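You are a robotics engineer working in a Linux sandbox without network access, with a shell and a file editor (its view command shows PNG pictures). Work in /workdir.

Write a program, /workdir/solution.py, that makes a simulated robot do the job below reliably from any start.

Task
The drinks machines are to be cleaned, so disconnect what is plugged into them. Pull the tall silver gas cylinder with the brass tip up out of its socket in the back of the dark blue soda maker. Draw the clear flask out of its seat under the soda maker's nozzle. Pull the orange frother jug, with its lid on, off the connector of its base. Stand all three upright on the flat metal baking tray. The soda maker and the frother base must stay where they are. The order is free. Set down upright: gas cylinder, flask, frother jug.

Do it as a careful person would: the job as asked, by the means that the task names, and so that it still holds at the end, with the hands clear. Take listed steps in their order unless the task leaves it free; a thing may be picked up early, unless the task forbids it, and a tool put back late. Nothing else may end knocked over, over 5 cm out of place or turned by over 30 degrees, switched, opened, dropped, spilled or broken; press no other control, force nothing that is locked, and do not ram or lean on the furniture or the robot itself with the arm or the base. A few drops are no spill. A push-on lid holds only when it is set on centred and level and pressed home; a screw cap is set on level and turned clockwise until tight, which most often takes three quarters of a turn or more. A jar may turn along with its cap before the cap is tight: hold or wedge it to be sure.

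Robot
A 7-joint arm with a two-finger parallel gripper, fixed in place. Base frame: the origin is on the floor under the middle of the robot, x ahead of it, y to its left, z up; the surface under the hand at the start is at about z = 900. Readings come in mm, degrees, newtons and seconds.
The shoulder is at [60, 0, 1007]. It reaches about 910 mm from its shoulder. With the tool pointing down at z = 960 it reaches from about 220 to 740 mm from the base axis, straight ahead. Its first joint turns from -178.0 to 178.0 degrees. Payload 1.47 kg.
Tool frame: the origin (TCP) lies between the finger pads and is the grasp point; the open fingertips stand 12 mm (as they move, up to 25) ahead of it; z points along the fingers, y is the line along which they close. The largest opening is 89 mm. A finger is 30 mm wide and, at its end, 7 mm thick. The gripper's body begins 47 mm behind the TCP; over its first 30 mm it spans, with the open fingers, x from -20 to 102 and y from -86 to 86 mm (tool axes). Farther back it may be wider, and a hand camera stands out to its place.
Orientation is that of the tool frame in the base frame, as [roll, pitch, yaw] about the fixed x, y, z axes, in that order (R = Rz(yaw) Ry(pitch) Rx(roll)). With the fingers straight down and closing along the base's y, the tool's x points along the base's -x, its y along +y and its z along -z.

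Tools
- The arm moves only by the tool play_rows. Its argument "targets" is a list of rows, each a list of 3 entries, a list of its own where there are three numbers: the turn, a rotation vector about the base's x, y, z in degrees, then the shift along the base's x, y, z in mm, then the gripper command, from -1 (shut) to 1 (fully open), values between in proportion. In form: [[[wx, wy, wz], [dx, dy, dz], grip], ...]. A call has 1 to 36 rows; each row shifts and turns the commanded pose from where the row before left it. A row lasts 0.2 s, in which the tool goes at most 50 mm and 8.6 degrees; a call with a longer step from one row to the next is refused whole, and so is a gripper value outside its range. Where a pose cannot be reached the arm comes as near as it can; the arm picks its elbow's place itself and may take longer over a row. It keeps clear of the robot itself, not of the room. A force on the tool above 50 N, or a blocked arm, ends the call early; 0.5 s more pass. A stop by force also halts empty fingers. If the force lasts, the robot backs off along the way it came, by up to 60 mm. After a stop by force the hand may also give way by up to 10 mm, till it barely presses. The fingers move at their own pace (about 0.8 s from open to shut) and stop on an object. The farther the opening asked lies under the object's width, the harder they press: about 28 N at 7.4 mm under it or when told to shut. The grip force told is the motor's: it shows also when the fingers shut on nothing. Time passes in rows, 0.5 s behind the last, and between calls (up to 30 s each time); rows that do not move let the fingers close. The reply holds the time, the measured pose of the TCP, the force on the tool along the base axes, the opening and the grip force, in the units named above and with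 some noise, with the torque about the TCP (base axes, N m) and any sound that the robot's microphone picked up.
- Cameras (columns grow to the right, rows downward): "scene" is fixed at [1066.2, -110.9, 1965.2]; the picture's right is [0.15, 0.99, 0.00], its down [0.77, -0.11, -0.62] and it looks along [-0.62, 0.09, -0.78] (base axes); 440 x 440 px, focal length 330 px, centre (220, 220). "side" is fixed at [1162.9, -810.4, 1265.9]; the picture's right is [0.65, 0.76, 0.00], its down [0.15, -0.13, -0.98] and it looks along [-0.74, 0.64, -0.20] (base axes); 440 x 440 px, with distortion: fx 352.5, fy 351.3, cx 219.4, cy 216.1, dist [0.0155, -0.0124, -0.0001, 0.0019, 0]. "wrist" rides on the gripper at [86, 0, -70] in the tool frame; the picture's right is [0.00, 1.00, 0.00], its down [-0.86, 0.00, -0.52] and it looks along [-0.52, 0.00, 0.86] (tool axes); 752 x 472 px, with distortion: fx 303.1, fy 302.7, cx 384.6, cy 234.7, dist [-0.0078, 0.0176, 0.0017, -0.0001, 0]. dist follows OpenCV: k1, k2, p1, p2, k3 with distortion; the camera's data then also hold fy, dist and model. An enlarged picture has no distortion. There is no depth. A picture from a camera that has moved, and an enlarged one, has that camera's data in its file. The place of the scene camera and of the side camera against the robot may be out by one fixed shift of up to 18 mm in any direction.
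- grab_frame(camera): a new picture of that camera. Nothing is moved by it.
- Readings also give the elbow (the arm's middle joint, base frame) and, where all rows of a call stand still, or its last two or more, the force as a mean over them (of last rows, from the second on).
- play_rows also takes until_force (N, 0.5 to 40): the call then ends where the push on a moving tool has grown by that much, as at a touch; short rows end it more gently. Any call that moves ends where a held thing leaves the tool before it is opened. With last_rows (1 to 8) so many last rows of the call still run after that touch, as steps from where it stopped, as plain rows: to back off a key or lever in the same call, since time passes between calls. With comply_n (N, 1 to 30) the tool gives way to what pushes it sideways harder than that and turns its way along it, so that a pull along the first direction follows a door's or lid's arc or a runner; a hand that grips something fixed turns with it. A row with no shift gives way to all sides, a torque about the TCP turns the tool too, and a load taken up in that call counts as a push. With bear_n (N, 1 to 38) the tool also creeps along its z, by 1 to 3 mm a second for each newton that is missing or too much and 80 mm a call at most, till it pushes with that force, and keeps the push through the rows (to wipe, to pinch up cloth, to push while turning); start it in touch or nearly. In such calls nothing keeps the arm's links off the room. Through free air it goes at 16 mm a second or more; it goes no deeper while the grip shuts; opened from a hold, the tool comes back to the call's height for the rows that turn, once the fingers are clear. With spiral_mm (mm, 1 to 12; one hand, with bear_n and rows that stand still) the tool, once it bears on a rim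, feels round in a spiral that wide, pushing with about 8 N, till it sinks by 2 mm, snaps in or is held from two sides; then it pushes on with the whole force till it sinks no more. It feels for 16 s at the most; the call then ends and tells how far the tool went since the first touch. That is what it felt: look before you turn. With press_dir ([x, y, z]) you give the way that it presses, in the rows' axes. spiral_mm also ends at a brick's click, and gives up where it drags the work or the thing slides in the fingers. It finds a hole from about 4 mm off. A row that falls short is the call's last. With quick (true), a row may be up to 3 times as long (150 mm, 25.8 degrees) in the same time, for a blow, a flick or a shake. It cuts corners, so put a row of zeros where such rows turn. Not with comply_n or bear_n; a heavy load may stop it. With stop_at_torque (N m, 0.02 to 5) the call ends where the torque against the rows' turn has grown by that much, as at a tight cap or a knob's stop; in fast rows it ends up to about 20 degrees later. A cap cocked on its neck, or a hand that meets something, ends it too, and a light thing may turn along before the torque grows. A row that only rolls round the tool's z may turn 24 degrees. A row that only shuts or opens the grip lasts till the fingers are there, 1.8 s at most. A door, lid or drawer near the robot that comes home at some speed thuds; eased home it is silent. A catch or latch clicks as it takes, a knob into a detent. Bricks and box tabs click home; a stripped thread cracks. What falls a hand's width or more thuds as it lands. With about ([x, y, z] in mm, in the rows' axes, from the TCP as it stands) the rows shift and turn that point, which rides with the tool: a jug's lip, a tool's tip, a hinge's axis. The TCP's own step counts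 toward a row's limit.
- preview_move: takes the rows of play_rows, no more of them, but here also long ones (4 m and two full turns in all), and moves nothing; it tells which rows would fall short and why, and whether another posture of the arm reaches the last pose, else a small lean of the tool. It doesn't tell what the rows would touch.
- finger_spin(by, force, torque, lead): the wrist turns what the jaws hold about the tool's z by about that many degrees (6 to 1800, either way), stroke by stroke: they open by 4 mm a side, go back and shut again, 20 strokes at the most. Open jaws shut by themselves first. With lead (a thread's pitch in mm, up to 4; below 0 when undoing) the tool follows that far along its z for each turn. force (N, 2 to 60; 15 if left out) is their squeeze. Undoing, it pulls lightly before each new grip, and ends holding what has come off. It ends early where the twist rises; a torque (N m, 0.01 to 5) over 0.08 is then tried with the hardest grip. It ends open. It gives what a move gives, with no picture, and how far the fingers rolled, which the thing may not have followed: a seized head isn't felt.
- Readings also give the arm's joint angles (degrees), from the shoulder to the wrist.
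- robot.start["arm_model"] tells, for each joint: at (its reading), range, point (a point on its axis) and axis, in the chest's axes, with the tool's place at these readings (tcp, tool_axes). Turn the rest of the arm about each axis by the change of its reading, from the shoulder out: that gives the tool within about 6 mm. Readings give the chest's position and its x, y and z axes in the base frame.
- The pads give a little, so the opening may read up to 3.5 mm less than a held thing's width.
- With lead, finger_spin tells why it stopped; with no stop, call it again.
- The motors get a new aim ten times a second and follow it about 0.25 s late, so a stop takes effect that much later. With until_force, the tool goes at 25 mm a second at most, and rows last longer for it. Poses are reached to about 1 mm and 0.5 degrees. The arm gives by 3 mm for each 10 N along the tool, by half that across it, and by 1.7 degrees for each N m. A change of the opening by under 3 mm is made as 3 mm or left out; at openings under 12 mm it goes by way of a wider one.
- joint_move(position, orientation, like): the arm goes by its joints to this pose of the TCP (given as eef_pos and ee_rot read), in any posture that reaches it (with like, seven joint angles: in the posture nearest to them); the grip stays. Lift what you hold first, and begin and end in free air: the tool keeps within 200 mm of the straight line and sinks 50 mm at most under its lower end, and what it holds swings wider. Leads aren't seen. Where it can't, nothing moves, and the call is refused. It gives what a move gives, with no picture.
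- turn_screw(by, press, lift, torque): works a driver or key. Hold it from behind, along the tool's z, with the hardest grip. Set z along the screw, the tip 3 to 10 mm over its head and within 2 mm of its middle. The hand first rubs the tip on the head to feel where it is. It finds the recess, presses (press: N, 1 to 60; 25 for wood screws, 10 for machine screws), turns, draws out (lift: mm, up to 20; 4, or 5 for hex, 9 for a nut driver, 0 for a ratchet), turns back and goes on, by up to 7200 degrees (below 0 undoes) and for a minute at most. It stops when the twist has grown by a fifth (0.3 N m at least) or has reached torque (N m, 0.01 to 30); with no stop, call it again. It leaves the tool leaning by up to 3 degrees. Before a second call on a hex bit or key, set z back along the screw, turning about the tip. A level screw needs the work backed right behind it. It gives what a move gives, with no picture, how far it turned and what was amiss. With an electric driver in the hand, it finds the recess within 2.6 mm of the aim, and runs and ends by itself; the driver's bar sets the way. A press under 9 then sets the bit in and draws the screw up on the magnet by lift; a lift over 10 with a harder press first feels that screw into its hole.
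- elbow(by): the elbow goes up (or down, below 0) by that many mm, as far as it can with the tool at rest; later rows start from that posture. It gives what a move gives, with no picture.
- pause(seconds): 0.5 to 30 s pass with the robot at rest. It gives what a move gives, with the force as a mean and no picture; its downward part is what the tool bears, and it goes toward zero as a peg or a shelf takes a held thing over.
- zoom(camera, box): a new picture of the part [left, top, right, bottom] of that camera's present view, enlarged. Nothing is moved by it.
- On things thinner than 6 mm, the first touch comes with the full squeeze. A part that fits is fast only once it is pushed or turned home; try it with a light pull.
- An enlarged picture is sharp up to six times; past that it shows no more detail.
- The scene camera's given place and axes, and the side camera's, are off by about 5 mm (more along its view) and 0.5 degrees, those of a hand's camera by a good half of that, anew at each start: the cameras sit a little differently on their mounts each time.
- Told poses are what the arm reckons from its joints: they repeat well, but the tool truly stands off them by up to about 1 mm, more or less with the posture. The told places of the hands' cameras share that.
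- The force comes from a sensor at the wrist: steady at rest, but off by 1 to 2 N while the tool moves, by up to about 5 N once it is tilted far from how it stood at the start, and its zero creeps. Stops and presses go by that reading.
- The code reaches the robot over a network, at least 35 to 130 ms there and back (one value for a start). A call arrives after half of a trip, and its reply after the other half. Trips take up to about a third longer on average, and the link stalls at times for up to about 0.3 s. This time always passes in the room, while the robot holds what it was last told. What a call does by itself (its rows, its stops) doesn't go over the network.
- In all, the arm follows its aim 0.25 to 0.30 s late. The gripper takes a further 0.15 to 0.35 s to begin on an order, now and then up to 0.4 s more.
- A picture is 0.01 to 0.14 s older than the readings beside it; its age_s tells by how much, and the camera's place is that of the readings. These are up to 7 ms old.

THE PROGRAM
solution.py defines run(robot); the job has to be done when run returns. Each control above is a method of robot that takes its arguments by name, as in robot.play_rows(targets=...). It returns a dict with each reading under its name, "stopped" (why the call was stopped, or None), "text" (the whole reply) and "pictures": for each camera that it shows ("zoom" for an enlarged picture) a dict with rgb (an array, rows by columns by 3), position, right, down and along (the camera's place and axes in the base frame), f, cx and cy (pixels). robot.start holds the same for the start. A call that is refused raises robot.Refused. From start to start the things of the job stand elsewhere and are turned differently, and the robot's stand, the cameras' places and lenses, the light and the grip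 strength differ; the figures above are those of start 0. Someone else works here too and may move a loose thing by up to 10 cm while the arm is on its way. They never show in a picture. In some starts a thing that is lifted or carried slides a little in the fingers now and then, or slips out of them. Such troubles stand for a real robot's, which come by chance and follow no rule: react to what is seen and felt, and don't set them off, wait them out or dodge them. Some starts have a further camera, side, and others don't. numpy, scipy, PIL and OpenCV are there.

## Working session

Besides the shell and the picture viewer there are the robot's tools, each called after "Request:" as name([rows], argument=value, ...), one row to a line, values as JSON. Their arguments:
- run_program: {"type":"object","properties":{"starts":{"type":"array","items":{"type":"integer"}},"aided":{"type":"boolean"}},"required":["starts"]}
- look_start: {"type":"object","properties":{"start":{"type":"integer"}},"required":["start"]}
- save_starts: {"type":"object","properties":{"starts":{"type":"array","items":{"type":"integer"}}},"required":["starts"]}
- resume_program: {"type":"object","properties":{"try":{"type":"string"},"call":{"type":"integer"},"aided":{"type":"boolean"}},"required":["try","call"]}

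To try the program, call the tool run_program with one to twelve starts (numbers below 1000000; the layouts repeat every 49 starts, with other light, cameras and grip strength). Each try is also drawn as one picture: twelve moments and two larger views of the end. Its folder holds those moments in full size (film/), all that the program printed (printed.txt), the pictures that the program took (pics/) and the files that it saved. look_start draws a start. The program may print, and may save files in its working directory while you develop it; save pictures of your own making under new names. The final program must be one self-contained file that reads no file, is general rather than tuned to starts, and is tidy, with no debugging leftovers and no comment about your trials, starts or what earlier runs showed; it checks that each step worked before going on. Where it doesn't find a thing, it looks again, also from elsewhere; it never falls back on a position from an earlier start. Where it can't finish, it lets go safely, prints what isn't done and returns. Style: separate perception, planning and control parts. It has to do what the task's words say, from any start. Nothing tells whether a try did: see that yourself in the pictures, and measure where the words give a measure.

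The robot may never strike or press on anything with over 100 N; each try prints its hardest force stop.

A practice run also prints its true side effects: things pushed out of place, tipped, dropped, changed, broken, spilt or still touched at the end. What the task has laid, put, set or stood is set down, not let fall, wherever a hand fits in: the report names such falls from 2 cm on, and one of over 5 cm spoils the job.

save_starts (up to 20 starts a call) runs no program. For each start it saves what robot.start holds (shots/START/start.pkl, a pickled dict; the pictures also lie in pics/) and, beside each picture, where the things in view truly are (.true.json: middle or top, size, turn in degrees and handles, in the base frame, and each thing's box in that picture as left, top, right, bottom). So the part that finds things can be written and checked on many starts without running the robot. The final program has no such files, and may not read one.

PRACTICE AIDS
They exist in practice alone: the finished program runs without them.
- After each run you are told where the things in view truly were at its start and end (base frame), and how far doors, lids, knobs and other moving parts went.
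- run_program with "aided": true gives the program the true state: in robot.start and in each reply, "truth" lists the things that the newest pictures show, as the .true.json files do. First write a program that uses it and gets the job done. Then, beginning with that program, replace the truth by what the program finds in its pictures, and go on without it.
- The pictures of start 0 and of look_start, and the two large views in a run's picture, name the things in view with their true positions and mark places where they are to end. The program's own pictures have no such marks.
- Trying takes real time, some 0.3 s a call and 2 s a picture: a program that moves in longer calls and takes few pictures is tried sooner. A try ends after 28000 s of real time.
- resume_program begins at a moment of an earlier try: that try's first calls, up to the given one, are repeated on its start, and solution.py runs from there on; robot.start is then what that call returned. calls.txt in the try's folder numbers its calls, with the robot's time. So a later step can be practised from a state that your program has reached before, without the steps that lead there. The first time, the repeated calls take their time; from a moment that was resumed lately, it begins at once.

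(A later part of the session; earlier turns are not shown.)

View /workdir/runs/021_start22/film.png

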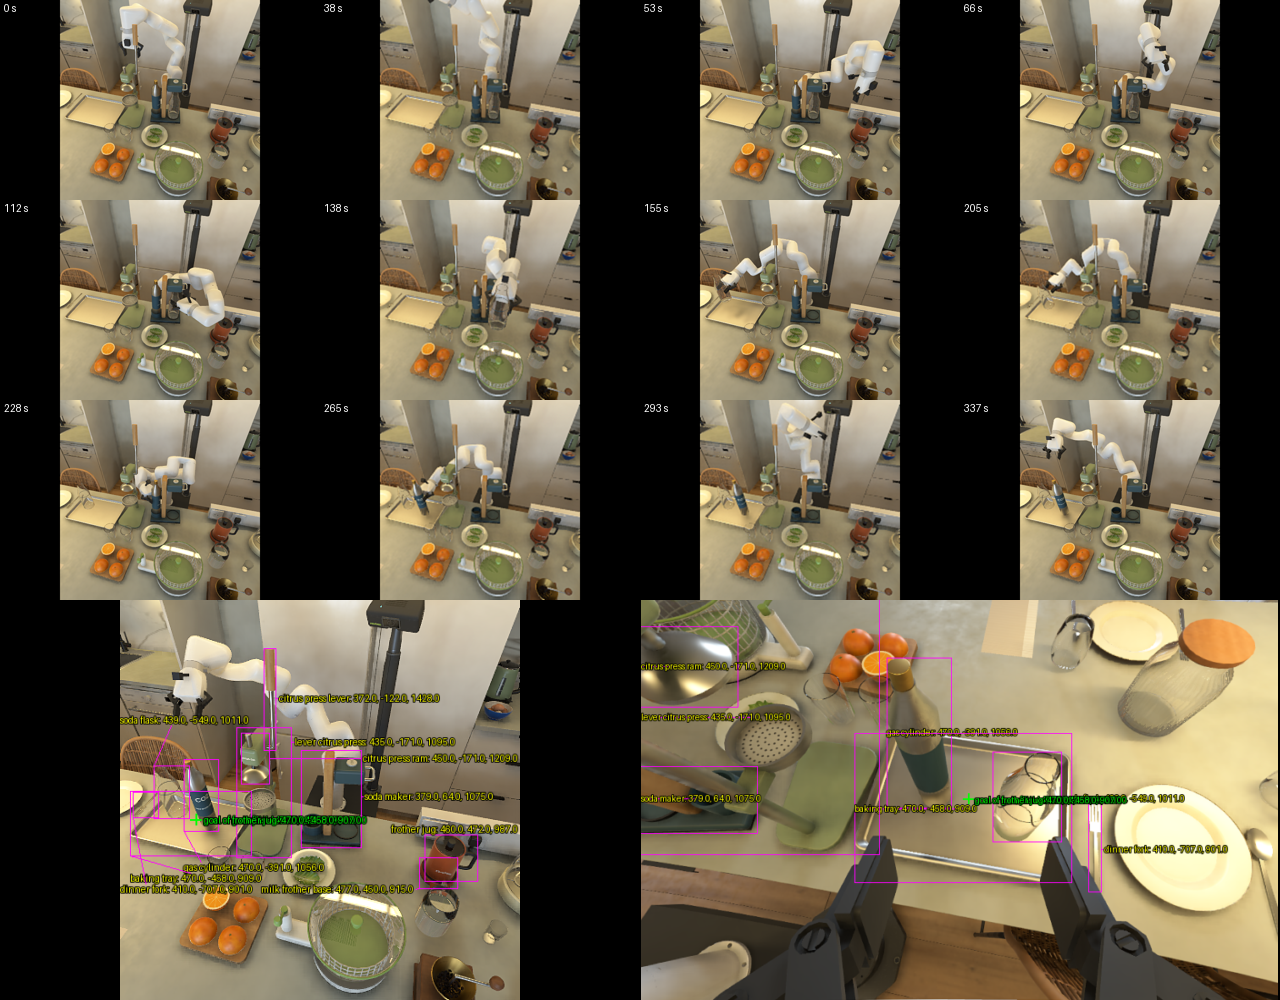

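```bash
cd /workdir && grep -E "see |== |Not|Setback|FIND" runs/021_start22/printed.txt | grep -E "frother|== |Not|Setback" | cut -c1-260 | head -70; ls runs/021_start22 runs/021_start22/pics | head -80
```

```text
  FIND frother base True Thing(name='frother base', x=np.float64(466.0), y=np.float64(454.0), yaw=np.float64(88.60000000000001), foot=np.float64(900.0), seated=('frother jug',))
== inspect tray [66s]
== inspect frother base [99s]
Setback: the planned way is no longer free.
== inspect frother base [144s]
== inspect frother base [186s]
== inspect frother base [207s]
== look_around [224s]
  FIND frother base True Thing(name='frother base', x=np.float64(458.0), y=np.float64(450.0), yaw=np.float64(87.39999999999999), foot=np.float64(900.0), seated=('frother jug',))
== fetch flask [284s]
== grip [451s]
== deliver [492s]
== lower [569s]
== fetch gas cylinder [624s]
== grip [816s]
== deliver [850s]
== lower [882s]
== inspect frother base [955s]
== fetch frother jug [999s]
Setback: no way found to bring the frother jug to the tray.
== fetch frother jug [1057s]
Setback: no way found to bring the frother jug to the tray.
== fetch frother jug [1141s]
Setback: no way found to bring the frother jug to the tray.
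== fetch frother jug [1216s]
Setback: no way found to bring the frother jug to the tray.
== fetch frother jug [1259s]
Setback: no way found to bring the frother jug to the tray.
== inspect tray [1303s]
Not done: frother jug not stood on the tray.
runs/021_start22:
calls.txt
data.pkl
film
film.png
pics
printed.txt
solution.py

runs/021_start22/pics:
000_scene.json
000_scene.png
000_side.json
000_side.png
000_wrist.json
000_wrist.png
003_scene.json
003_scene.png
004_wrist.json
004_wrist.png
014_scene.json
014_scene.png
015_wrist.json
015_wrist.png
017_scene.json
017_scene.png
018_wrist.json
018_wrist.png
020_scene.json
020_scene.png
021_wrist.json
021_wrist.png
024_scene.json
024_scene.png
025_wrist.json
025_wrist.png
026_scene.json
026_scene.png
027_side.json
027_side.png
028_wrist.json
028_wrist.png
039_scene.json
039_scene.png
040_wrist.json
040_wrist.png
042_scene.json
042_scene.png
043_wrist.json
043_wrist.png
045_scene.json
045_scene.png
046_wrist.json
046_wrist.png
060_scene.json
060_scene.png
061_wrist.json
061_wrist.png
063_scene.json
063_scene.png
064_wrist.json
064_wrist.png
072_scene.json
072_scene.png
073_wrist.json
073_wrist.png
077_scene.json
077_scene.png
078_wrist.json
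078_wrist.png
086_scene.json
086_scene.png
087_wrist.json
087_wrist.png
089_scene.json
089_scene.png
090_wrist.json
090_wrist.png
092_scene.json
092_scene.png
```

```bash
cd /workdir && cat dev/src/a_head.py dev/src/b_see.py dev/src/x_log.py
```

```text
"""Takes the gas cylinder, the flask and the frother jug off their machines and stands them on the baking tray.

The file has four parts: what the things look like, perception, planning and control.
Lengths are in mm, angles in degrees, forces in newtons, all in the robot's base frame.
"""
from collections import Counter, deque, namedtuple
from dataclasses import dataclass, replace
from functools import cache, cached_property
from itertools import islice, product

import cv2
import numpy as np
from scipy.spatial import ConvexHull
from scipy.spatial.transform import Rotation

TABLE = 900.0
UP = np.array([0.0, 0.0, 1.0])


def heading(deg):
    """Level unit vector(s) at an angle from the base's x."""
    angle = np.radians(deg)
    return np.stack([np.cos(angle), np.sin(angle), np.zeros_like(angle)], axis=-1)


def bearing(vector):
    return np.degrees(np.arctan2(vector[..., 1], vector[..., 0]))


def wrapped(deg):
    return (deg + 180) % 360 - 180


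def turn(vector_deg):
    return Rotation.from_rotvec(vector_deg, degrees=True).as_matrix()


def turn_between(a, b):
    """Rotation vector (base axes) that takes orientation a to b."""
    m = b @ np.swapaxes(a, -1, -2)
    axis = m[..., (2, 0, 1), (1, 2, 0)] - m[..., (1, 2, 0), (2, 0, 1)]
    sine = np.sqrt((axis * axis).sum(axis=-1, keepdims=True)) + 1e-12
    return axis / sine * np.degrees(np.arctan2(sine, np.einsum("...ii", m)[..., None] - 1))


# =============================================================================
# The things: solid parts in each thing's own frame (u ahead, v to its left, z up from its foot)
# =============================================================================

Box = namedtuple("Box", "u half_widths z corner bevel colour")
Round = namedtuple("Round", "u v profile colour")
Rod = namedtuple("Rod", "start end radius colour")

# A part without a colour is room to keep out of, not something to be seen.
SHAPES = {
    "soda maker": [
        Box((-163, 55), (62, 62), (0, 2), 0.5, 0.5, "black"),
        Box((-163, 55), (62, 62), (0, 20), 8, 7, "dark blue"),
        Box((-83, -53), (36, 36), (20, 350), 7, 7, "wood"),
        Box((-52, 42), (40, 40), (272, 325), 10, 10, "dark blue"),
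        Box((-52, 43), (40, 40), (266, 272), 1, 1, None),
        Round(0, 0, ((325, 15.5), (331, 15.5)), "white"),
        Round(0, 0, ((266, 24), (272, 24)), "black"),
        Rod((42, -25, 290), (67, -25, 290), 4.5, "metal"),
        Rod((42, 25, 290), (67, 25, 290), 4.5, "metal"),
        Rod((70, -22, 290), (70, 22, 290), 4.5, "metal"),
        Round(-123, 0, ((20, 38), (60, 38)), "dark blue")],
    "gas cylinder": [
        Round(0, 0, ((0, 30), (80, 30)), "metal"),
        Round(0, 0, ((80, 30), (200, 30)), "dark blue"),
        Round(0, 0, ((200, 30), (241, 30), (275, 12)), "metal"),
        Round(0, 0, ((275, 12), (285, 12)), "metal"),
        Round(0, 0, ((285, 11), (305, 11)), "brass")],
    "flask": [
        Round(0, 0, ((0, 36), (5, 40), (141, 40), (193, 21)), "clear"),
        Round(0, 0, ((193, 21), (215, 21)), "clear")],
    "frother jug": [
        Round(0, 0, ((0, 45.5), (124, 46)), "orange"),
        Round(0, 0, ((124, 42), (127, 42)), "smoked"),
        Round(0, 0, ((130, 10), (147, 10)), "black"),
        Rod((82, 0, 42), (82, 0, 102), 4.5, "black"),
        Rod((46, 0, 108), (76, 0, 108), 4.5, "black"),
        Rod((46, 0, 36), (76, 0, 36), 4.5, "black")],
    "frother base": [
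        Round(0, 0, ((0, 57), (19, 57), (23, 54)), "orange"),
        Round(0, 0, ((23, 52), (24, 52)), "black")],
    "tray": [
        Box((-135, 135), (195, 195), (16, 18), 20, 1, "hollow"),
        Box((-122, 122), (182, 182), (1.5, 2.5), 10, 0.5, "metal")],
    "citrus press": [
        Box((-113, 113), (62, 82), (11, 17), 33, 2, "green"),
        Round(-77, 0, ((20, 12), (330, 12)), "metal"),
        Box((-95, -32), (15, 15), (151, 172), 4, 4, "green"),
        Box((-99, 37), (27, 27), (330, 390), 10, 10, "green"),
        Round(15, 0, ((313, 8), (430, 8)), "metal"),
        Round(15, 0, ((287, 45), (313, 20)), "metal"),
        Round(15, 0, ((150, 35), (183, 54)), "metal"),
        Rod((-35, 25, 360), (-35, 50, 360), 7, "metal"),
        Rod((-36, 50, 360), (-60, 50, 535), 6, "metal"),
        Rod((-60, 50, 535), (-75, 50, 630), 12, "wood")]}

# Where a thing sits in its machine's frame.
SEATS = {"gas cylinder": (-123, 0, 20), "flask": (0, 0, 20), "frother jug": (0, 0, 24)}
TRAY_FLOOR, TRAY_HALF = 3.0, np.array([122.0, 182.0])


@dataclass(frozen=True)
class Thing:
    name: str
    x: float
    y: float
    yaw: float = 0.0
    foot: float = TABLE
    seated: tuple = ()

    @property
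    def origin(self):
        return np.array([self.x, self.y, self.foot])

    def place(self, local):
        """Points of the thing's own frame in the base frame."""
        return np.asarray(local, float) @ turn(UP * self.yaw).T + self.origin

    def local(self, points):
        return (points - self.origin) @ turn(UP * self.yaw)

    def members(self):
        """The thing itself and what sits in it."""
        return [replace(self, seated=())] + [self.member(name) for name in self.seated]

    def member(self, name):
        x, y, foot = self.place(SEATS[name])
        return Thing(name, x, y, self.yaw, foot)

    def moved(self, shift, spin=0.0):
        return replace(self, x=self.x + shift[0], y=self.y + shift[1], foot=self.foot + shift[2], yaw=self.yaw + spin)


def foot_radius(thing):
    return SHAPES[thing.name][0].profile[0][1]
# =============================================================================
# Perception
# =============================================================================

def unit(vectors):
    return vectors / (np.linalg.norm(vectors, axis=-1, keepdims=True) + 1e-9)


def directions(step, elevations):
    """Unit vectors all round at each elevation: (elevations, azimuths, 3)."""
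    return np.array([np.cos(e) * heading(np.arange(0, 360, step)) + np.sin(e) * UP for e in np.radians(elevations)])


def corners_of(part):
    """Points whose convex hull is the part."""
    ball = directions(22.5, (-90, -60, -30, 0, 30, 60, 90))
    if isinstance(part, Round):
        return np.vstack([(part.u, part.v, z) + radius * heading(np.arange(0, 360, 9)) for z, radius in part.profile])
    if isinstance(part, Rod):
        return np.vstack([end + part.radius * ball.reshape(-1, 3) for end in (part.start, part.end)])
    inset = np.array([1, -1])
    inner = [(u, side * (half - part.corner), z) for u, half in zip(part.u + inset * part.corner, part.half_widths)
             for side in inset for z in part.z + inset * part.bevel]
    rounding = (part.bevel * ball + (part.corner - part.bevel) * ball[3]).reshape(-1, 3)
    return np.vstack([corner + rounding for corner in inner])


# Shades are log(red / green), log(blue / green) and log(green). Each colour runs from a pale to a deep shade,
# told as differences from the counter's, and has a spread.
COLOURS = {"dark blue": ((-0.11, 0.07, -0.45), (-0.28, 0.2, -0.9), 0.05),
           "wood": ((0.14, -0.12, -0.2), (0.29, -0.44, -0.45), 0.045),
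           "orange": ((0.35, -0.08, -0.6), (0.66, -0.36, -0.9), 0.075),
           "green": ((-0.06, -0.11, 0.1), (-0.08, -0.2, -0.1), 0.035),
           "black": ((-0.03, 0.08, -1.0), (-0.05, 0.2, -1.8), 0.08)}
COUNTER_SHADE = (0.09, -0.27, 4.95)
COUNTER_POINTS = np.array(list(product(range(350, 800, 25), range(-800, 800, 25), [TABLE])))
EDGE_SLOPE = 6.0
SYMMETRY = {"tray": 180, "gas cylinder": 1, "flask": 1}

# Points on a thing's outline with their tangents, the share of the outline that they are, and points on its coloured faces.
Sight = namedtuple("Sight", "outline tangents share patches colours")
Match = namedtuple("Match", "thing rating share")


class Model:
    """Points spread over the edges and faces of a thing and what sits in it, in the thing's frame."""

    BOUNDS = np.vstack([directions(22.5, (-45, 0, 45)).reshape(-1, 3), UP, -UP])
    SPACING, PATCH = 4.0, 150.0

    def __init__(self, name, seated):
        rng, edges, patches, self.bounds = np.random.default_rng(0), [], [], []
        for member in Thing(name, 0, 0, 0, 0, seated).members():
            for part in (part for part in SHAPES[member.name] if part.colour):
                corners = member.place(corners_of(part)).round(3)
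                hull, index = ConvexHull(corners), len(self.bounds)
                normals, faces = hull.equations[:, :3], corners[hull.simplices]
                self.bounds.append((corners @ self.BOUNDS.T).max(axis=0) - 1.0 if part.colour != "hollow" else np.full(len(self.BOUNDS), -np.inf))
                face, k = np.nonzero(hull.neighbors > np.arange(len(faces))[:, None])
                a, b, other = faces[face, (k + 1) % 3], faces[face, (k + 2) % 3], hull.neighbors[face, k]
                bent = (normals[face] * normals[other]).sum(axis=1) < 0.9999
                i = self._spread(bent * np.linalg.norm(b - a, axis=1) / self.SPACING, rng)
                edges.append(np.column_stack([a[i] + (b - a)[i] * rng.random((len(i), 1)), unit(b - a)[i],
                                              normals[face[i]], normals[other[i]], np.full(len(i), index)]))
                if part.colour in COLOURS:
                    areas = np.linalg.norm(np.cross(faces[:, 1] - faces[:, 0], faces[:, 2] - faces[:, 0]), axis=1) / 2
                    i = self._spread(areas / self.PATCH, rng)
                    points = (faces[i] * rng.dirichlet((1, 1, 1), len(i))[..., None]).sum(axis=1)
                    patches.append(np.column_stack([points, normals[i], np.full((len(i), 2), (list(COLOURS).index(part.colour), index))]))
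        self.bounds = np.array(self.bounds)
        self.edges = rng.permutation(np.vstack(edges))
        self.patches = rng.permutation(np.vstack(patches + [np.zeros((0, 8))]))

    @staticmethod
    def _spread(counts, rng):
        return np.repeat(np.arange(len(counts)), (counts + rng.random(len(counts))).astype(int))

    def hides(self, eye, points, parts=None):
        """Which points lie behind a part other than their own, as seen from the eye."""
        at_eye, rate = self.BOUNDS @ eye, (points - eye) @ self.BOUNDS.T + 1e-9
        crossing = ((self.bounds - at_eye).astype(np.float32) / rate[:, None].astype(np.float32))
        enter = np.where(rate[:, None] < 0, crossing, 0).max(axis=2)
        leave = np.where(rate[:, None] > 0, crossing, 1).min(axis=2)
        through = np.maximum(enter, 0) < np.minimum(leave, 1)
        if parts is not None:
            through[np.arange(len(points)), parts.astype(int)] = False
        return through.any(axis=1)

    def seen_from(self, eye, count):
        """Up to `count` points of the outline and of the coloured faces that the thing itself doesn't hide."""
        ways = eye - self.edges[:, :3]
        edges = self.edges[(ways * self.edges[:, 6:9]).sum(axis=1) * (ways * self.edges[:, 9:12]).sum(axis=1) < 0][:count]
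        facing = (unit(eye - self.patches[:, :3]) * self.patches[:, 3:6]).sum(axis=1)
        patches = self.patches[facing > np.linspace(0.15, 1, 7)[np.arange(len(facing)) % 7] - 0.05][:count]
        return (rows[~self.hides(eye, rows[:, :3], rows[:, -1])] for rows in (edges, patches))


@cache
def model_of(name, seated):
    return Model(name, seated)


class View:
    """A picture with its camera's place, and the spheres of the robot that may stand in its way."""

    def __init__(self, camera, picture, robot_spheres):
        self.camera, self.robot_spheres = camera, robot_spheres
        self.told_eye = np.array(picture["position"], float)
        self.told_axes = np.column_stack([picture[axis] for axis in ("right", "down", "along")])
        self.eye, self.axes = self.told_eye, self.told_axes
        self.focal = np.array([picture["f"], picture.get("fy", picture["f"])])
        self.centre = np.array([picture["cx"], picture["cy"]]) - 0.5
        rgb = np.ascontiguousarray(picture["rgb"], np.uint8)
        if "dist" in picture:
            lens = np.column_stack([np.diag([*self.focal, 1])[:, :2], [*self.centre, 1]])
            source = cv2.initUndistortRectifyMap(lens, np.array(picture["dist"], float), None, lens, rgb.shape[1::-1], cv2.CV_32FC2)[0]
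            rgb = cv2.remap(rgb, source, None, cv2.INTER_LINEAR, borderMode=cv2.BORDER_REPLICATE)
        self.rgb, self.smooth = rgb, cv2.GaussianBlur(rgb.astype(np.float32), (0, 0), 0.7)
        self.size, self.maps = np.array(rgb.shape[1::-1]), {}

    def correct(self, error):
        """Moves the camera from its told place by a shift and a turn in its own axes."""
        self.eye, self.axes = self.told_eye + self.told_axes @ error[:3], self.told_axes @ turn(error[3:])

    def project(self, points):
        local = (points - self.eye) @ self.axes
        return local[..., :2] / np.maximum(local[..., 2:], 1) * self.focal + self.centre

    def shows(self, points, others=()):
        """Which points lie in the picture, hidden neither by the robot nor by the other things."""
        pixels, ways = self.project(points), points - self.eye
        free = (np.abs((pixels + 0.5) / self.size - 0.5) < 0.475).all(axis=1) & (ways @ self.axes[:, 2] > 30)
        centres, radii = self.robot_spheres[:, :3] - self.eye, self.robot_spheres[:, 3]
        along = unit(ways) @ centres.T
        aside = (centres ** 2).sum(axis=1) - along ** 2
        free &= ~((aside < (radii + 3) ** 2) & (along > radii + 10) & (along < np.linalg.norm(ways, axis=1)[:, None])).any(axis=1)
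        for other in others:
            free[free] = ~model_of(other.name, other.seated).hides(other.local(self.eye), other.local(points[free]))
        return free

    def sight(self, thing, others=(), count=400):
        """What this view would show of the thing, and what share that is of all that faces the camera."""
        edges, patches = model_of(thing.name, thing.seated).seen_from(thing.local(self.eye), count)
        on_edge, on_face = (self.shows(thing.place(rows[:, :3]), others) for rows in (edges, patches))
        return Sight(edges[on_edge, :3], edges[on_edge, 3:6], on_edge.sum() / max(1, len(edges)),
                     patches[on_face, :3], patches[on_face, 6].astype(int))

    def across(self, thing, sight):
        """The pixels of an outline, and the unit directions across it."""
        pixels = self.project(thing.place(sight.outline))
        return pixels, unit(self.project(thing.place(sight.outline + sight.tangents)) - pixels) @ [[0, 1], [-1, 0]]

    def edges_near(self, thing, sight, window):
        """For each point of the outline the direction across it, how far along that an edge lies, and how clear it is."""
        pixels, normals = self.across(thing, sight)
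        steps = np.arange(-2 * window - 1, 2 * window + 1.1, 0.5)
        profile = 0
        for aside in (-1.5, 0, 1.5):
            line = (pixels + aside * normals @ [[0, 1], [-1, 0]])[:, None] + steps[:, None] * normals[:, None]
            profile = profile + cv2.remap(self.smooth, line.astype(np.float32), None, cv2.INTER_LINEAR) / 3
< truncated lines 301-403 >
...tand on the other's foot."""
    corners = corners_of(SHAPES[other.name][0])[:, :2].astype(np.float32)
    middle = other.local(thing.origin)[:2].tolist()
    return cv2.pointPolygonTest(cv2.convexHull(corners), middle, True) > 10 - foot_radius(thing)


class Estimate:
    """Where the things stand and how the cameras are off, with the joint uncertainty of it all (a Kalman filter)."""

    CAMERA_DOUBT = {"scene": (12, 0.5), "side": (12, 0.5), "wrist": (2.5, 0.3)}
    INDEPENDENT = 12

    def __init__(self):
        self.things, self.errors = {}, {camera: np.zeros(6) for camera in self.CAMERA_DOUBT}
        self.slots = {camera: 6 * i + np.arange(6) for i, camera in enumerate(self.errors)}
        self.slots.update({name: 18 + 3 * i + np.arange(3) for i, name in enumerate(SHAPES)})
        self.covariance = np.diag(np.r_[np.repeat(list(self.CAMERA_DOUBT.values()), 3), np.ones(3 * len(SHAPES))] ** 2)

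    def put(self, thing, doubt, yaw_doubt):
        """Takes a thing to be at a new place, known to within these doubts."""
        self.things[thing.name], slot = thing, self.slots[thing.name]
        self.covariance[slot], self.covariance[:, slot] = 0, 0
        self.covariance[slot, slot] = np.square([doubt, doubt, yaw_doubt])

    def others(self, name):
        return [thing for thing in self.things.values() if thing.name != name]

    def doubt(self, name):
        """The spread of a thing's place in mm, a degree counting as 1.5."""
        slot = self.slots[name]
        return np.sqrt(self.covariance[slot, slot] @ [1, 1, 1.5 ** 2])

    def mismatch(self, view, name):
        """How far, in mm, a thing may seem to be from its place in a view."""
        variance = self.covariance[self.slots[view.camera], self.slots[view.camera]]
        per_degree = np.radians(np.linalg.norm(self.things[name].origin - view.eye))
        return np.clip(4 + 2.5 * np.sqrt(self.doubt(name) ** 2 + variance[:3].sum() + per_degree ** 2 * variance[3:].sum()), 6, 48)

    def _placed(self, view, name, step):
        view.correct(self.errors[view.camera] + step[self.slots[view.camera]])
        x, y, yaw = step[self.slots[name]]
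        return self.things[name].moved((x, y, 0), yaw)

    def fuse(self, view, shown):
        """Fits the outlines of things to the edges of a view, beginning where it seems to show them."""
        camera = self.slots[view.camera]
        self.covariance[camera, camera] += np.repeat(self.CAMERA_DOUBT[view.camera], 3) ** 2 / 40
        prior, step = np.linalg.inv(self.covariance), np.zeros(len(self.covariance))
        for window in (4, 3, 2, 1.5, 1.5):
            sights = {thing.name: view.sight(thing, self.others(thing.name)) for thing in shown}
            edges = {thing.name: view.edges_near(thing, sights[thing.name], window) for thing in shown if len(sights[thing.name].outline)}
            for repeat in range(4):
                information, pull = prior.copy(), np.zeros(len(step))
                for name, (normals, places, clear) in edges.items():
                    used = np.r_[camera, self.slots[name]]
                    trials = step + 0.1 * np.vstack([np.eye(len(step))[used], 0 * step])
                    fits = np.array([(view.project(self._placed(view, name, trial).place(sights[name].outline)) * normals).sum(axis=1) for trial in trials])
                    slopes, miss = (fits[:-1] - fits[-1]) / 0.1, places - fits[-1]
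                    scale = view.focal[0] / np.linalg.norm(self.things[name].place(sights[name].outline) - view.eye, axis=1)
                    noise = 0.5 ** 2 + (0.6 * scale) ** 2
                    trust = 1 / (1 + miss ** 2 / (noise + (window / 3) ** 2)) if step.any() else 1
                    weighted = slopes * clear * trust / noise * self.INDEPENDENT * sights[name].share / len(miss)
                    information[np.ix_(used, used)] += weighted @ slopes.T
                    pull[used] += weighted @ (miss + step[used] @ slopes)
                step = np.linalg.solve(information, pull)
            shown = [self._placed(view, thing.name, step) for thing in shown]
        self.things = {name: self._placed(view, name, step) for name in self.things}
        self.errors = {camera: error + step[self.slots[camera]] for camera, error in self.errors.items()}
        self.covariance = np.linalg.inv(information)


class Tracker(Estimate):
    """Finds the things in views, follows them, and notices when one has been moved."""

    FAIR, GOOD, PLAIN_HANDLE = 0.3, 0.42, 0.55
    CLOSE = 600.0

    def __init__(self):
        super().__init__()
        self.close_views, self.handle_rating = Counter(), 0.0

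    def members(self, without=None):
        return [member for thing in self.things.values() for member in thing.members() if member.name != without]

    def holder(self, name):
        """The machine that a thing sits in, or else the thing itself; None if its place isn't known."""
        return next((thing for thing in self.things.values() if name in (thing.name, *thing.seated)), None)

    def take(self, name):
        """Notes that a thing has left its place."""
        holder = self.holder(name)
        self.close_views[name] = 0
        if holder.name == name:
            del self.things[name]
        else:
            self.things[holder.name] = replace(holder, seated=tuple(other for other in holder.seated if other != name))

    def relocate(self, thing):
        """Notes that a thing is at a place that is only roughly known, with all that stands on it."""
        before = self.things.get(thing.name)
        if before and thing.name == "tray":
            for rider in self.others("tray"):
                if rider.name in SEATS and (np.abs(before.local(rider.origin)[:2]) < TRAY_HALF).all():
                    self.put(rider.moved(thing.place(before.local(rider.origin)) - rider.origin, thing.yaw - before.yaw), 10, 5)
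        if "frother jug" in (thing.name, *thing.seated):
            self.handle_rating = 0.0
        self.put(thing, 25, 8)
        self.close_views[thing.name] = 0

    def well_known(self, name):
        """Whether a thing has been seen well enough to put the fingers round it."""
        holder = self.holder(name)
        return self.close_views[holder.name] >= 2 and (name != "frother jug" or self.handle_rating > self.PLAIN_HANDLE)

    def find(self, thing, views):
        """Looks for a thing in the views; the free place that they bear out best is taken."""
        others = self.others(thing.name)
        for view in views:
            view.correct(self.errors[view.camera])

        def support(place):
            matches = [view.match(place, others, 36, 5) for view in views]
            return sum(match.share ** 2 * max(match.rating - self.FAIR, -0.05) for match in matches if match.share > 0.2)

        places = [match.thing for view in views for match in view.candidates(thing) if match.rating > self.FAIR]
        if thing.name in SEATS:
            places = [place for place in places if not any(other.name != "tray" and overlap(place, other) for other in others)]
        votes = [support(place) for place in places]
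        if not places or max(votes) < 0.1:
            return False
        self.relocate(places[np.argmax(votes)])
        return True

    def _turn_handle(self, view, thing):
        """The frother with its handle where this view shows it, unless another view has shown it better."""
        found = view.handle(thing, self.others(thing.name))
        if found.rating > self.handle_rating:
            self.handle_rating = found.rating
            if abs(wrapped(found.thing.yaw - thing.yaw)) > 6:
                self.put(found.thing, 4, 5)
                return found.thing
        return thing

    def _locate(self, view, name):
        """The best match of a thing near its place, or farther off where that is much better; and whether it is the latter."""
        thing, others, reach = self.things[name], self.others(name), self.mismatch(view, name)
        near = view.match(thing, others, reach, min(reach / 3, 10))
        if name != "flask" and near.share > 0.3:
            wide = view.match(thing, others, 130, 24)
            if wide.share > 0.5 and wide.rating > max(self.GOOD, 1.35 * near.rating):
                return wide, True
        return near, False

    def update(self, view):
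        """Takes in a view, and gives the names of the things that it shows to have been moved."""
        view.correct(self.errors[view.camera])
        moved, shown = [], []
        for name, thing in list(self.things.items()):
            if (name == "frother base" and not thing.seated) or (name == "flask" and view.camera != "wrist"):
                continue
            (place, rating, share), elsewhere = self._locate(view, name)
            if elsewhere:
                moved.append(name)
                self.relocate(place)
            if view.camera == "wrist" and share > 0.5 and np.linalg.norm(view.eye - place.origin) < self.CLOSE:
                self.close_views[name] = self.close_views[name] + (rating > self.GOOD - 0.02) if rating > self.FAIR else 0
                if rating > self.FAIR and "frother jug" in (name, *place.seated):
                    place = self._turn_handle(view, place)
            if share > 0.3 and rating > self.FAIR:
                shown.append(place)
        if shown:
            self.fuse(view, shown)
        return moved
import time,pickle,traceback
_T={};_D=[];_t0=time.time()
def _truth_bodies(T,K):
    B={}
    try:
        m=T['soda maker'];h=np.array(T['soda maker head']['centre']);mc=np.array(m['centre'])
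        if 'yaw0' not in _T:
            f=np.array(T['soda flask']['centre']);c=np.array(T['gas cylinder']['centre']);_T['yaw0']=float(bearing(f-c))-m['yaw']
        yaw=m['yaw']+round(wrapped(_T['yaw0'])/90)*90;o=mc+54*heading(yaw);B['soda maker']=Thing('soda maker',*o[:2],yaw)
    except KeyError: pass
    if 'frother jug' in T:
        j=T['frother jug'];jc=np.array(j['centre'])-22*heading(j['yaw']);n='frother jug' if 'frother jug' in K else 'frother base'
        if n in K and (n=='frother jug' or K[n].seated): B[n]=Thing(n,*jc[:2],j['yaw'])
    for n,k,d in (('tray','baking tray',90),('citrus press','lever citrus press',-90),('flask','soda flask',0),('gas cylinder','gas cylinder',0)):
        if k in T: B[n]=Thing(n,*T[k]['centre'][:2],T[k]['yaw']+d)
    return B
def _errs(tr):
    B=_truth_bodies(_T,tr.things);o=[]
    for n,t in tr.things.items():
        if n in B:
            s=SYMMETRY.get(n,360);b=B[n];o.append(f'{n[-4:]} {np.hypot(t.x-b.x,t.y-b.y):.1f}/{(t.yaw-b.yaw+s/2)%s-s/2:.1f}/d{tr.doubt(n):.0f}')
    return ' '.join(o)
class _Spy:
    def __init__(s,r):
        s.r=r;s.start=r.start;s.Refused=r.Refused;s.n=0;s.job=None;s.note(r.start)
    def note(s,o):
        names=Counter(t['name'] for t in o.get('truth',[]))
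        for t in o.get('truth',[]):
            if any(k in t['name'] for k in ('lettuce','juice glass','orange','lid','walnut','dinner','egg')): continue
            old=_T.get(t['name'])
            held=s.job and s.job.load and s.job.load.name in t['name']
            if old and not held and np.linalg.norm(np.subtract(old['centre'],t['centre']))>4: print('   TRUTH',t['name'],old['centre'],old.get('yaw'),'->',t['centre'],t.get('yaw'),'tilt',t.get('tilt'))
            if held and s.job.load.name.split()[-1]==t['name'].split()[-1] and 'pictures' in o and 'wrist' in o['pictures']:
                d=s.job.driver;az=bearing(d.rot[:,2]);print('   HELD',((np.array(t['centre'])-d.pos)@turn(UP*az)).round(0),'tilt',t.get('tilt'),'yaw',round(wrapped(t['yaw']-az)))
            _T[t['name']]=t
    def __getattr__(s,name):
        def f(**k):
            o=getattr(s.r,name)(**k);s.n+=1;s.note(o)
            if name!='grab_frame':
                tg=k.get('targets');what=name if not tg else f'rows{len(tg)} {np.sum([r[1] for r in tg],axis=0).round().astype(int)} {np.sum([r[0] for r in tg],axis=0).round().astype(int)}'
                snd=[l for l in o['text'].split('\n') if 'sound' in l.lower() or 'heard' in l.lower()]
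                print(f' #{s.n}',what,k.get('by',''),f"t{o['clock']}",o['eef_pos'],'F',o['ft_force'],'T',o['torque'],'w',o['gripper_width'],o['gripper_force'],('STOP '+o['stopped'][:110]) if o['stopped'] else '',snd or '')
            return o
        return f
def _wrap(cls,name,show):
    g=getattr(cls,name)
    def f(self,*a,**k):
        t=time.time();r=g(self,*a,**k);show(self,a,r,time.time()-t);return r
    setattr(cls,name,f)
def _dw(w): return '' if w is None else f'{w.pos.round()} az{bearing(w.rot[:,2]):.0f} p{np.degrees(np.arcsin(-w.rot[2,2])):.0f}{"" if w.rot[2,0]>0 else "dn"} o{w.opening} c{w.cost:.0f}'
def _plan(s,a,r,t): print('  PLAN',len(a[1]),'goals',r and ''.join('e' if x.rise else 'm' for x in r.way),r and _dw(r.work),f'{t:.0f}s')
_wrap(Planner,'plan',_plan)
_wrap(Planner,'transfer',lambda s,a,r,t:print('  CHOSEN',r and (_dw(r[0].work),round(r[0].cost),_dw(r[1].work),round(r[1].cost)),f'{t:.0f}s'))
_wrap(Tracker,'find',lambda s,a,r,t:print('  FIND',a[0].name,r,s.things.get(a[0].name)))
_wrap(Tracker,'update',lambda s,a,r,t:print('   see',a[0].camera[:5],'MOVED '+str(r) if r else '',''.join(str(min(9,s.close_views[n])) for n in s.things),'|',_errs(s),f'h{s.handle_rating:.2f}'))
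def _pre(name):
    g=getattr(Job,name)
    def f(self,*a):
        print('==',name,*[x for x in a if isinstance(x,str)],f'[{time.time()-_t0:.0f}s]');return g(self,*a)
    setattr(Job,name,f)
for _n in ('inspect','look_around','fetch','deliver','put_back','lower','grip'): _pre(_n)
_move=Driver.move
def _mv(self,move,pace,guard=None):
    q0=self.q;r=_move(self,move,pace,guard);J=self.robot.job
    if J and not r and (move[6] or move_length(move)>40):
        q,part,_=Space(J.arm,[],[],hand_spheres(40)).sweep(q0,move,-999,9);h=hand_spheres(40)
        dev=np.linalg.norm(J.arm.bulk(q[0],h)-J.arm.bulk(self.q,h),axis=1).max()
        if dev>22: print(f'   DEV {dev:.0f}mm part{part[0]} dq',(self.q-q[0]).round().astype(int).tolist(),'q0',q0.tolist(),'mv',move.round(1).tolist())
    return r
Driver.move=_mv
_view=Job.view
def _v(self,camera,picture=None):
    self.driver.robot.job=self;picture=picture or self.driver.picture(camera);v=_view(self,camera,picture)
    _D.append(dict(camera=camera,picture={**picture,'rgb':cv2.imencode('.png',np.ascontiguousarray(picture['rgb']))[1]},spheres=v.robot_spheres,q=self.driver.q,T=dict(_T),n=self.driver.robot.n,
        state=[(t.name,t.x,t.y,t.yaw,t.foot,t.seated) for t in self.tracker.things.values()],errors=dict(self.tracker.errors),cov=self.tracker.covariance.copy(),load=self.load and self.load.name))
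    return v
Job.view=_v
_run=run
def run(robot):
    try: _run(_Spy(robot))
    except Exception: traceback.print_exc(file=__import__('sys').stdout)
    finally:
        pickle.dump(dict(start={k:v for k,v in robot.start.items() if k!='pictures'},shots=_D),open('data.pkl','wb'));print(f'END {time.time()-_t0:.0f}s'+' '*2600)
```

```bash
cd /workdir && sed -n 158,268p dev/src/b_see.py; sed -n 1,45p runs/021_start22/printed.txt | grep -E "see|==" | cut -c1-200; sed -n '/inspect frother base \[955/,$p' runs/021_start22/printed.txt | cut -c1-200 | head -70
```

```text
        for aside in (-1.5, 0, 1.5):
            line = (pixels + aside * normals @ [[0, 1], [-1, 0]])[:, None] + steps[:, None] * normals[:, None]
            profile = profile + cv2.remap(self.smooth, line.astype(np.float32), None, cv2.INTER_LINEAR) / 3
        slope = np.linalg.norm(profile[:, 2:] - profile[:, :-2], axis=2)
        before, peak, after = slope[:, :-2], slope[:, 1:-1], slope[:, 2:]
        clear = peak ** 2 / (peak ** 2 + EDGE_SLOPE ** 2) * (peak >= np.maximum(before, after))
        best = np.arange(len(pixels)), np.argmax(clear * np.sqrt(peak) * np.exp(-0.5 * (steps[2:-2] / window) ** 2), axis=1)
        offset = steps[2:-2][best[1]] + 0.25 * np.clip((after - before) / (2 * peak - before - after + 1e-6), -1, 1)[best]
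        return normals, (pixels * normals).sum(axis=1) + offset, clear[best]

    def _evidence(self, blur):
        """Maps, blurred by about so many pixels, of how edges lie and of how well each colour fits."""
        level = int(np.clip(round(2 * np.log2(blur)), -1, 8))
        if level not in self.maps:
            sigma = 2 ** (level / 2)
            edges = cv2.GaussianBlur(self.edge_map, (0, 0), sigma) * np.hypot(1, 0.7 * sigma)
            colours = np.array([cv2.GaussianBlur(fit, (0, 0), sigma / 2) for fit in self.colour_maps])
            edges[[0, -1]] = edges[:, [0, -1]] = colours[:, [0, -1]] = colours[:, :, [0, -1]] = 0
            self.maps[level] = edges.reshape(-1, 2).T.copy(), colours.reshape(len(COLOURS), -1)
        return self.maps[level]

    @cached_property
    def edge_map(self):
        """Twice the angle of the picture's slope, as a vector that grows to length one at a clear edge."""
        dx, dy = (cv2.Sobel(self.smooth, cv2.CV_32F, *order, scale=1 / 8) for order in ((1, 0), (0, 1)))
        xx, yy, xy = ((a * b).sum(axis=2) for a, b in ((dx, dx), (dy, dy), (dx, dy)))
        return np.dstack([xx - yy, 2 * xy]) / (xx + yy + EDGE_SLOPE ** 2)[..., None]

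    @cached_property
    def colour_maps(self):
        """How well each pixel fits each colour, with the counter as the reference for the light."""
        red, green, blue = np.log(self.smooth + 12).transpose(2, 0, 1)
        shades = np.dstack([red - green, blue - green, green])
        columns, rows = self.project(COUNTER_POINTS[self.shows(COUNTER_POINTS)]).astype(int).T
        lit = self.smooth[rows, columns].max(axis=1, initial=0) < 245
        shades -= np.median(np.vstack([shades[rows, columns][lit]] + 20 * [COUNTER_SHADE]), axis=0)
        maps = []
        for pale, deep, spread in COLOURS.values():
            scale = np.float32([1, 1, 0.2]) / spread
            off, span = (shades - np.float32(pale)) * scale, np.float32(np.subtract(deep, pale)) * scale
            off -= np.clip(off @ span / (span @ span), 0, 1)[..., None] * span
            maps.append(np.exp(-0.5 * (off ** 2).sum(axis=2)))
        return maps

    def _pixel_index(self, points, shifts):
        """Where in the flattened picture the points fall for each shift; the dead border for those outside."""
        x, y, depth = ((points - self.eye) @ self.axes).T.astype(np.float32)[:, None] + (shifts @ self.axes).T.astype(np.float32)[..., None]
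        column, row = (np.clip(a / np.maximum(depth, 1) * f + c + 0.5, 0, size - 1).astype(np.int32)
                       for a, f, c, size in zip((x, y), self.focal.tolist(), self.centre.tolist(), self.size.tolist()))
        return row * int(self.size[0]) + column

    def rate(self, thing, sight, shifts, blur):
        """How well the picture bears out the thing at each shift, from 0 to 1, looking about `blur` mm around."""
        edges, colours = self._evidence(blur * self.focal[0] / np.linalg.norm(thing.place(sight.outline) - self.eye, axis=1).mean())
        x, y = self.across(thing, sight)[1].T.astype(np.float32)
        index = self._pixel_index(thing.place(sight.outline), shifts)
        rating = np.clip(edges[0, index] * (x * x - y * y) + edges[1, index] * (2 * x * y), -0.5, 1).mean(axis=1)
        if len(sight.patches) < 8:
            return rating
        return (rating + colours[sight.colours, self._pixel_index(thing.place(sight.patches), shifts)].mean(axis=1)) / 2

    def best_near(self, thing, others, reach, swing, step):
        """The best of the places within `reach` mm and `swing` degrees, tried in steps of `step` mm."""
        sight = self.sight(thing, others, 100 if step > 10 else 200)
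        if sight.share < 0.2:
            return Match(thing, 0.0, sight.share)
        line = step * np.arange(-(reach // step), reach // step + 1)
        shifts = np.array(list(product(line, line, [0])))
        spins = np.linspace(-swing, swing, 1 + 2 * int(swing / (0.5 * step)))
        ratings = np.array([self.rate(thing.moved(0 * UP, spin), sight, shifts, step / 2) for spin in spins])
        i, k = np.unravel_index(np.argmax(ratings), ratings.shape)
        return Match(thing.moved(shifts[k], spins[i]), float(ratings[i, k]), sight.share)

    def match(self, thing, others, reach, swing):
        """The place near the thing's own at which the picture shows it best, found from coarse to fine."""
        for step in (16, 6, 2):
            if reach >= step or step == 2:
                found = self.best_near(thing, others, reach, swing, step)
                thing, reach, swing = found.thing, min(reach, 1.2 * step), min(swing, 0.8 * step)
        return found

    def candidates(self, thing, count=5):
        """The likeliest places of a loose thing round where it was lost, or of another anywhere within the arm's reach."""
        centres = product((350, 570, 790), range(-770, 800, 220))
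        if thing.name in SEATS:
            centres = product((thing.x - 110, thing.x + 110), (thing.y - 110, thing.y + 110))
        found = [self.best_near(replace(thing, x=x, y=y, yaw=yaw, foot=TABLE), (), 100, 10, 20)
                 for x, y in centres for yaw in range(0, SYMMETRY.get(thing.name, 360), 30)]
        found.sort(key=lambda match: -match.rating * match.share ** 0.3)
        return [self.match(match.thing, (), 24, 15) for match in found[:count]]

    def handle(self, frother, others):
        """The frother turned so that its jug's handle fits the picture best, rated by the handle alone."""
        found = []
        for yaw in range(0, 360, 5):
            turned = replace(frother, yaw=yaw)
            whole = self.sight(turned, others, 600)
            on_edge, on_face = (points[:, 0] > 60 for points in (whole.outline, whole.patches))
            if on_edge.sum() > 20:
                sight = Sight(whole.outline[on_edge], whole.tangents[on_edge], 1.0, whole.patches[on_face], whole.colours[on_face])
                found.append(Match(turned, float(self.rate(turned, sight, np.zeros((1, 3)), 1.5)[0]), 1.0))
        return max(found, key=lambda match: match.rating, default=Match(frother, 0.0, 0.0))


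def overlap(thing, other):
    """Whether a round thing would stand on the other's foot."""
    corners = corners_of(SHAPES[other.name][0])[:, :2].astype(np.float32)
    middle = other.local(thing.origin)[:2].tolist()
    return cv2.pointPolygonTest(cv2.convexHull(corners), middle, True) > 10 - foot_radius(thing)


   see scene  0000 | tray 15.4/-0.2/d14 ress 10.4/0.5/d13 aker 9.7/-0.1/d13 base 8.6/0.3/d14 h0.00
   see side  0000 | tray 15.4/0.0/d10 ress 12.3/0.6/d10 aker 11.4/-0.3/d11 base 10.3/0.2/d11 h0.00
   see wrist  0100 | tray 6.3/-0.0/d4 ress 3.5/0.4/d4 aker 2.4/-0.3/d4 base 1.6/0.2/d6 h0.00
== inspect tray [66s]
   see scene  0100 | tray 6.4/0.0/d4 ress 3.4/0.4/d4 aker 2.5/-0.3/d4 base 1.8/0.2/d5 h0.00
   see wrist  1100 | tray 6.4/-0.2/d3 ress 4.1/0.3/d3 aker 3.8/-0.4/d3 base 4.1/0.0/d4 h0.00
== inspect frother base [99s]
== inspect frother base [144s]
   see scene  1100 | tray 6.4/-0.2/d3 ress 4.0/0.3/d3 aker 3.8/-0.5/d3 base 4.3/0.0/d4 h0.00
   see wrist  1101 | tray 6.6/-0.2/d3 ress 4.2/0.3/d3 aker 4.1/-0.5/d3 base 3.4/81.6/d4 h0.36
== inspect frother base [186s]
   see scene  1101 | tray 4.7/-0.1/d2 ress 2.1/0.4/d2 aker 1.6/-0.4/d2 base 1.3/81.5/d3 h0.36
   see wrist  1102 | tray 4.7/-0.1/d2 ress 2.0/0.4/d2 aker 1.6/-0.4/d2 base 1.3/0.2/d3 h0.37
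== inspect frother base [207s]
   see scene  1102 | tray 4.6/-0.1/d2 ress 1.8/0.4/d2 aker 1.4/-0.3/d2 base 1.2/0.2/d2 h0.37
   see wrist  1103 | tray 4.1/-0.1/d1 ress 1.4/0.4/d1 aker 1.0/-0.4/d1 base 0.7/0.1/d2 h0.37
== look_around [224s]
   see scene  1103 | tray 4.1/-0.1/d1 ress 1.3/0.4/d1 aker 0.9/-0.3/d1 base 0.7/0.1/d2 h0.37
   see wrist  1114 | tray 3.4/-0.1/d1 ress 0.7/0.4/d1 aker 0.3/-0.3/d1 base 0.4/0.2/d1 h0.60
   see scene  1110 | tray 3.4/-0.0/d1 ress 0.6/0.4/d1 aker 0.3/-0.3/d1 base 0.4/-0.0/d3 h0.00
   see side  1110 | tray 3.4/-0.0/d1 ress 0.7/0.4/d1 aker 0.3/-0.3/d1 base 0.4/0.0/d3 h0.00
   see wrist  1121 | tray 3.4/-0.0/d1 ress 0.7/0.5/d1 aker 0.3/-0.3/d1 base 0.7/0.1/d2 h0.56
== fetch flask [284s]
== inspect frother base [955s]
  PLAN 33 goals emmem  4s
 #109 elbow 21.8117973383304 t283.6 [400.7, -396.9, 1080.0] F [-0.8, 0.5, 1.0] T [0.0, 0.15, -0.09] w 70.5 0.2  
 #110 rows19 [-171  271  282] [-43 -60  79]  t288.1 [229.5, -126.3, 1361.1] F [-0.6, 0.7, 0.4] T [-0.06, 0.01, -0.09] w 70.5 0.0  
 #111 rows14 [-111  210   49] [-63  36  23]  t291.5 [119.2, 83.6, 1409.7] F [-0.5, 0.1, 0.1] T [-0.02, -0.05, -0.02] w 70.5 0.2  
 #112 elbow -10.532896320499393 t292.7 [119.3, 83.4, 1409.7] F [-0.6, 0.5, -0.1] T [-0.04, -0.03, 0.0] w 70.5 0.1  
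   DEV 26mm part1.0 dq [-10, 3, 3, -1, 4, 5, -3] q0 [15.7, -24.0, -23.4, 78.1, 67.1, 157.0, -91.1] mv [0.0, 0.0, 0.0, 0.0, 0.0, 0.0, -10.5]
 #113 rows16 [ 198  352 -297] [-27 -81  31]  t296.5 [317.1, 436.2, 1112.9] F [-0.4, 0.1, 0.3] T [-0.02, -0.02, -0.01] w 70.5 0.0  
   see scene  114111 | tray 3.6/0.0/d1 ress 0.5/0.5/d1 aker 0.4/-0.2/d0 base 0.1/0.0/d1 lask 0.6/0.3/d8 nder 0.7/-0.3/d10 h0.56
   see wrist  114211 | tray 3.7/0.0/d1 ress 0.5/0.5/d1 aker 0.4/-0.2/d0 base 0.2/0.0/d1 lask 0.6/0.2/d8 nder 0.7/-0.3/d10 h0.77
== fetch frother jug [999s]
  PLAN 23 goals mm [ 460.  532. 1002.] az-10 p34 o24 c123 2s
  PLAN 0 goals None None 0s
  PLAN 18 goals mm [ 460.  532. 1002.] az-10 p32 o24 c120 2s
  PLAN 0 goals None None 0s
  PLAN 15 goals mm [ 456.  532. 1004.] az-7 p34 o26 c160 2s
  PLAN 0 goals None None 0s
  PLAN 23 goals mm [ 460.  532. 1002.] az-10 p32 o24 c120 3s
  PLAN 0 goals None None 0s
  PLAN 20 goals mm [ 457.  532. 1004.] az-10 p36 o26 c181 3s
  PLAN 0 goals None None 0s
  PLAN 16 goals mm [ 460.  532. 1002.] az-10 p36 o24 c150 2s
  PLAN 0 goals None None 0s
  PLAN 19 goals mm [ 460.  532. 1002.] az-10 p34 o24 c123 4s
  PLAN 0 goals None None 0s
  PLAN 16 goals mm [ 456.  532. 1004.] az-7 p32 o26 c157 4s
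  PLAN 0 goals None None 0s
  PLAN 12 goals mm [ 456.  532. 1004.] az-7 p34 o26 c160 2s
  PLAN 0 goals None None 0s
  PLAN 48 goals mm [ 460.  532. 1002.] az-15 p45 o24 c163 2s
  PLAN 0 goals None None 0s
  PLAN 33 goals mm [ 457.  532. 1005.] az-12 p45 o26 c200 2s
  PLAN 0 goals None None 0s
  PLAN 17 goals mmm [ 454.  533. 1008.] az-12 p45 o28 c253 3s
  PLAN 0 goals None None 0s
  PLAN 26 goals mm [ 460.  532. 1002.] az-15 p45 o24 c163 3s
  PLAN 0 goals None None 0s
  PLAN 20 goals mm [ 457.  532. 1005.] az-12 p45 o26 c200 2s
  PLAN 0 goals None None 0s
  PLAN 11 goals mm [ 454.  533. 1008.] az-12 p45 o28 c253 2s
  PLAN 0 goals None None 0s
  PLAN 22 goals mm [ 451.  533. 1011.] az-10 p45 o28 c330 2s
  PLAN 0 goals None None 0s
  PLAN 18 goals m [ 457.  532. 1005.] az-12 p45 o26 c200 1s
  PLAN 0 goals None None 0s
  PLAN 12 goals mm [ 460.  532. 1002.] az-15 p45 o24 c163 3s
  PLAN 0 goals None None 0s
  CHOSEN None 58s
Setback: no way found to bring the frother jug to the tray.
== fetch frother jug [1057s]
  PLAN 21 goals mm [ 460.  532. 1002.] az-10 p34 o24 c123 2s
  PLAN 0 goals None None 0s
  PLAN 20 goals mm [ 456.  532. 1004.] az-7 p32 o26 c157 2s
  PLAN 0 goals None None 0s
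  PLAN 15 goals mm [ 460.  532. 1002.] az-10 p32 o24 c120 2s
  PLAN 0 goals None None 0s
  PLAN 17 goals mm [ 460.  532. 1002.] az-10 p34 o24 c123 2s
  PLAN 0 goals None None 0s
  PLAN 15 goals mm [ 456.  532. 1004.] az-7 p34 o26 c160 2s
  PLAN 0 goals None None 0s
  PLAN 12 goals mm [ 460.  532. 1002.] az-10 p36 o24 c150 2s
  PLAN 0 goals None None 0s
  PLAN 17 goals mm [ 460.  532. 1002.] az-10 p34 o24 c123 2s
  PLAN 0 goals None None 0s
  PLAN 15 goals mm [ 456.  532. 1004.] az-7 p34 o26 c160 4s
  PLAN 0 goals None None 0s
  PLAN 10 goals mm [ 460.  532. 1002.] az-10 p32 o24 c120 4s
  PLAN 0 goals None None 0s
  PLAN 32 goals mm [ 460.  532. 1002.] az-15 p45 o24 c163 3s
  PLAN 0 goals None None 0s
```

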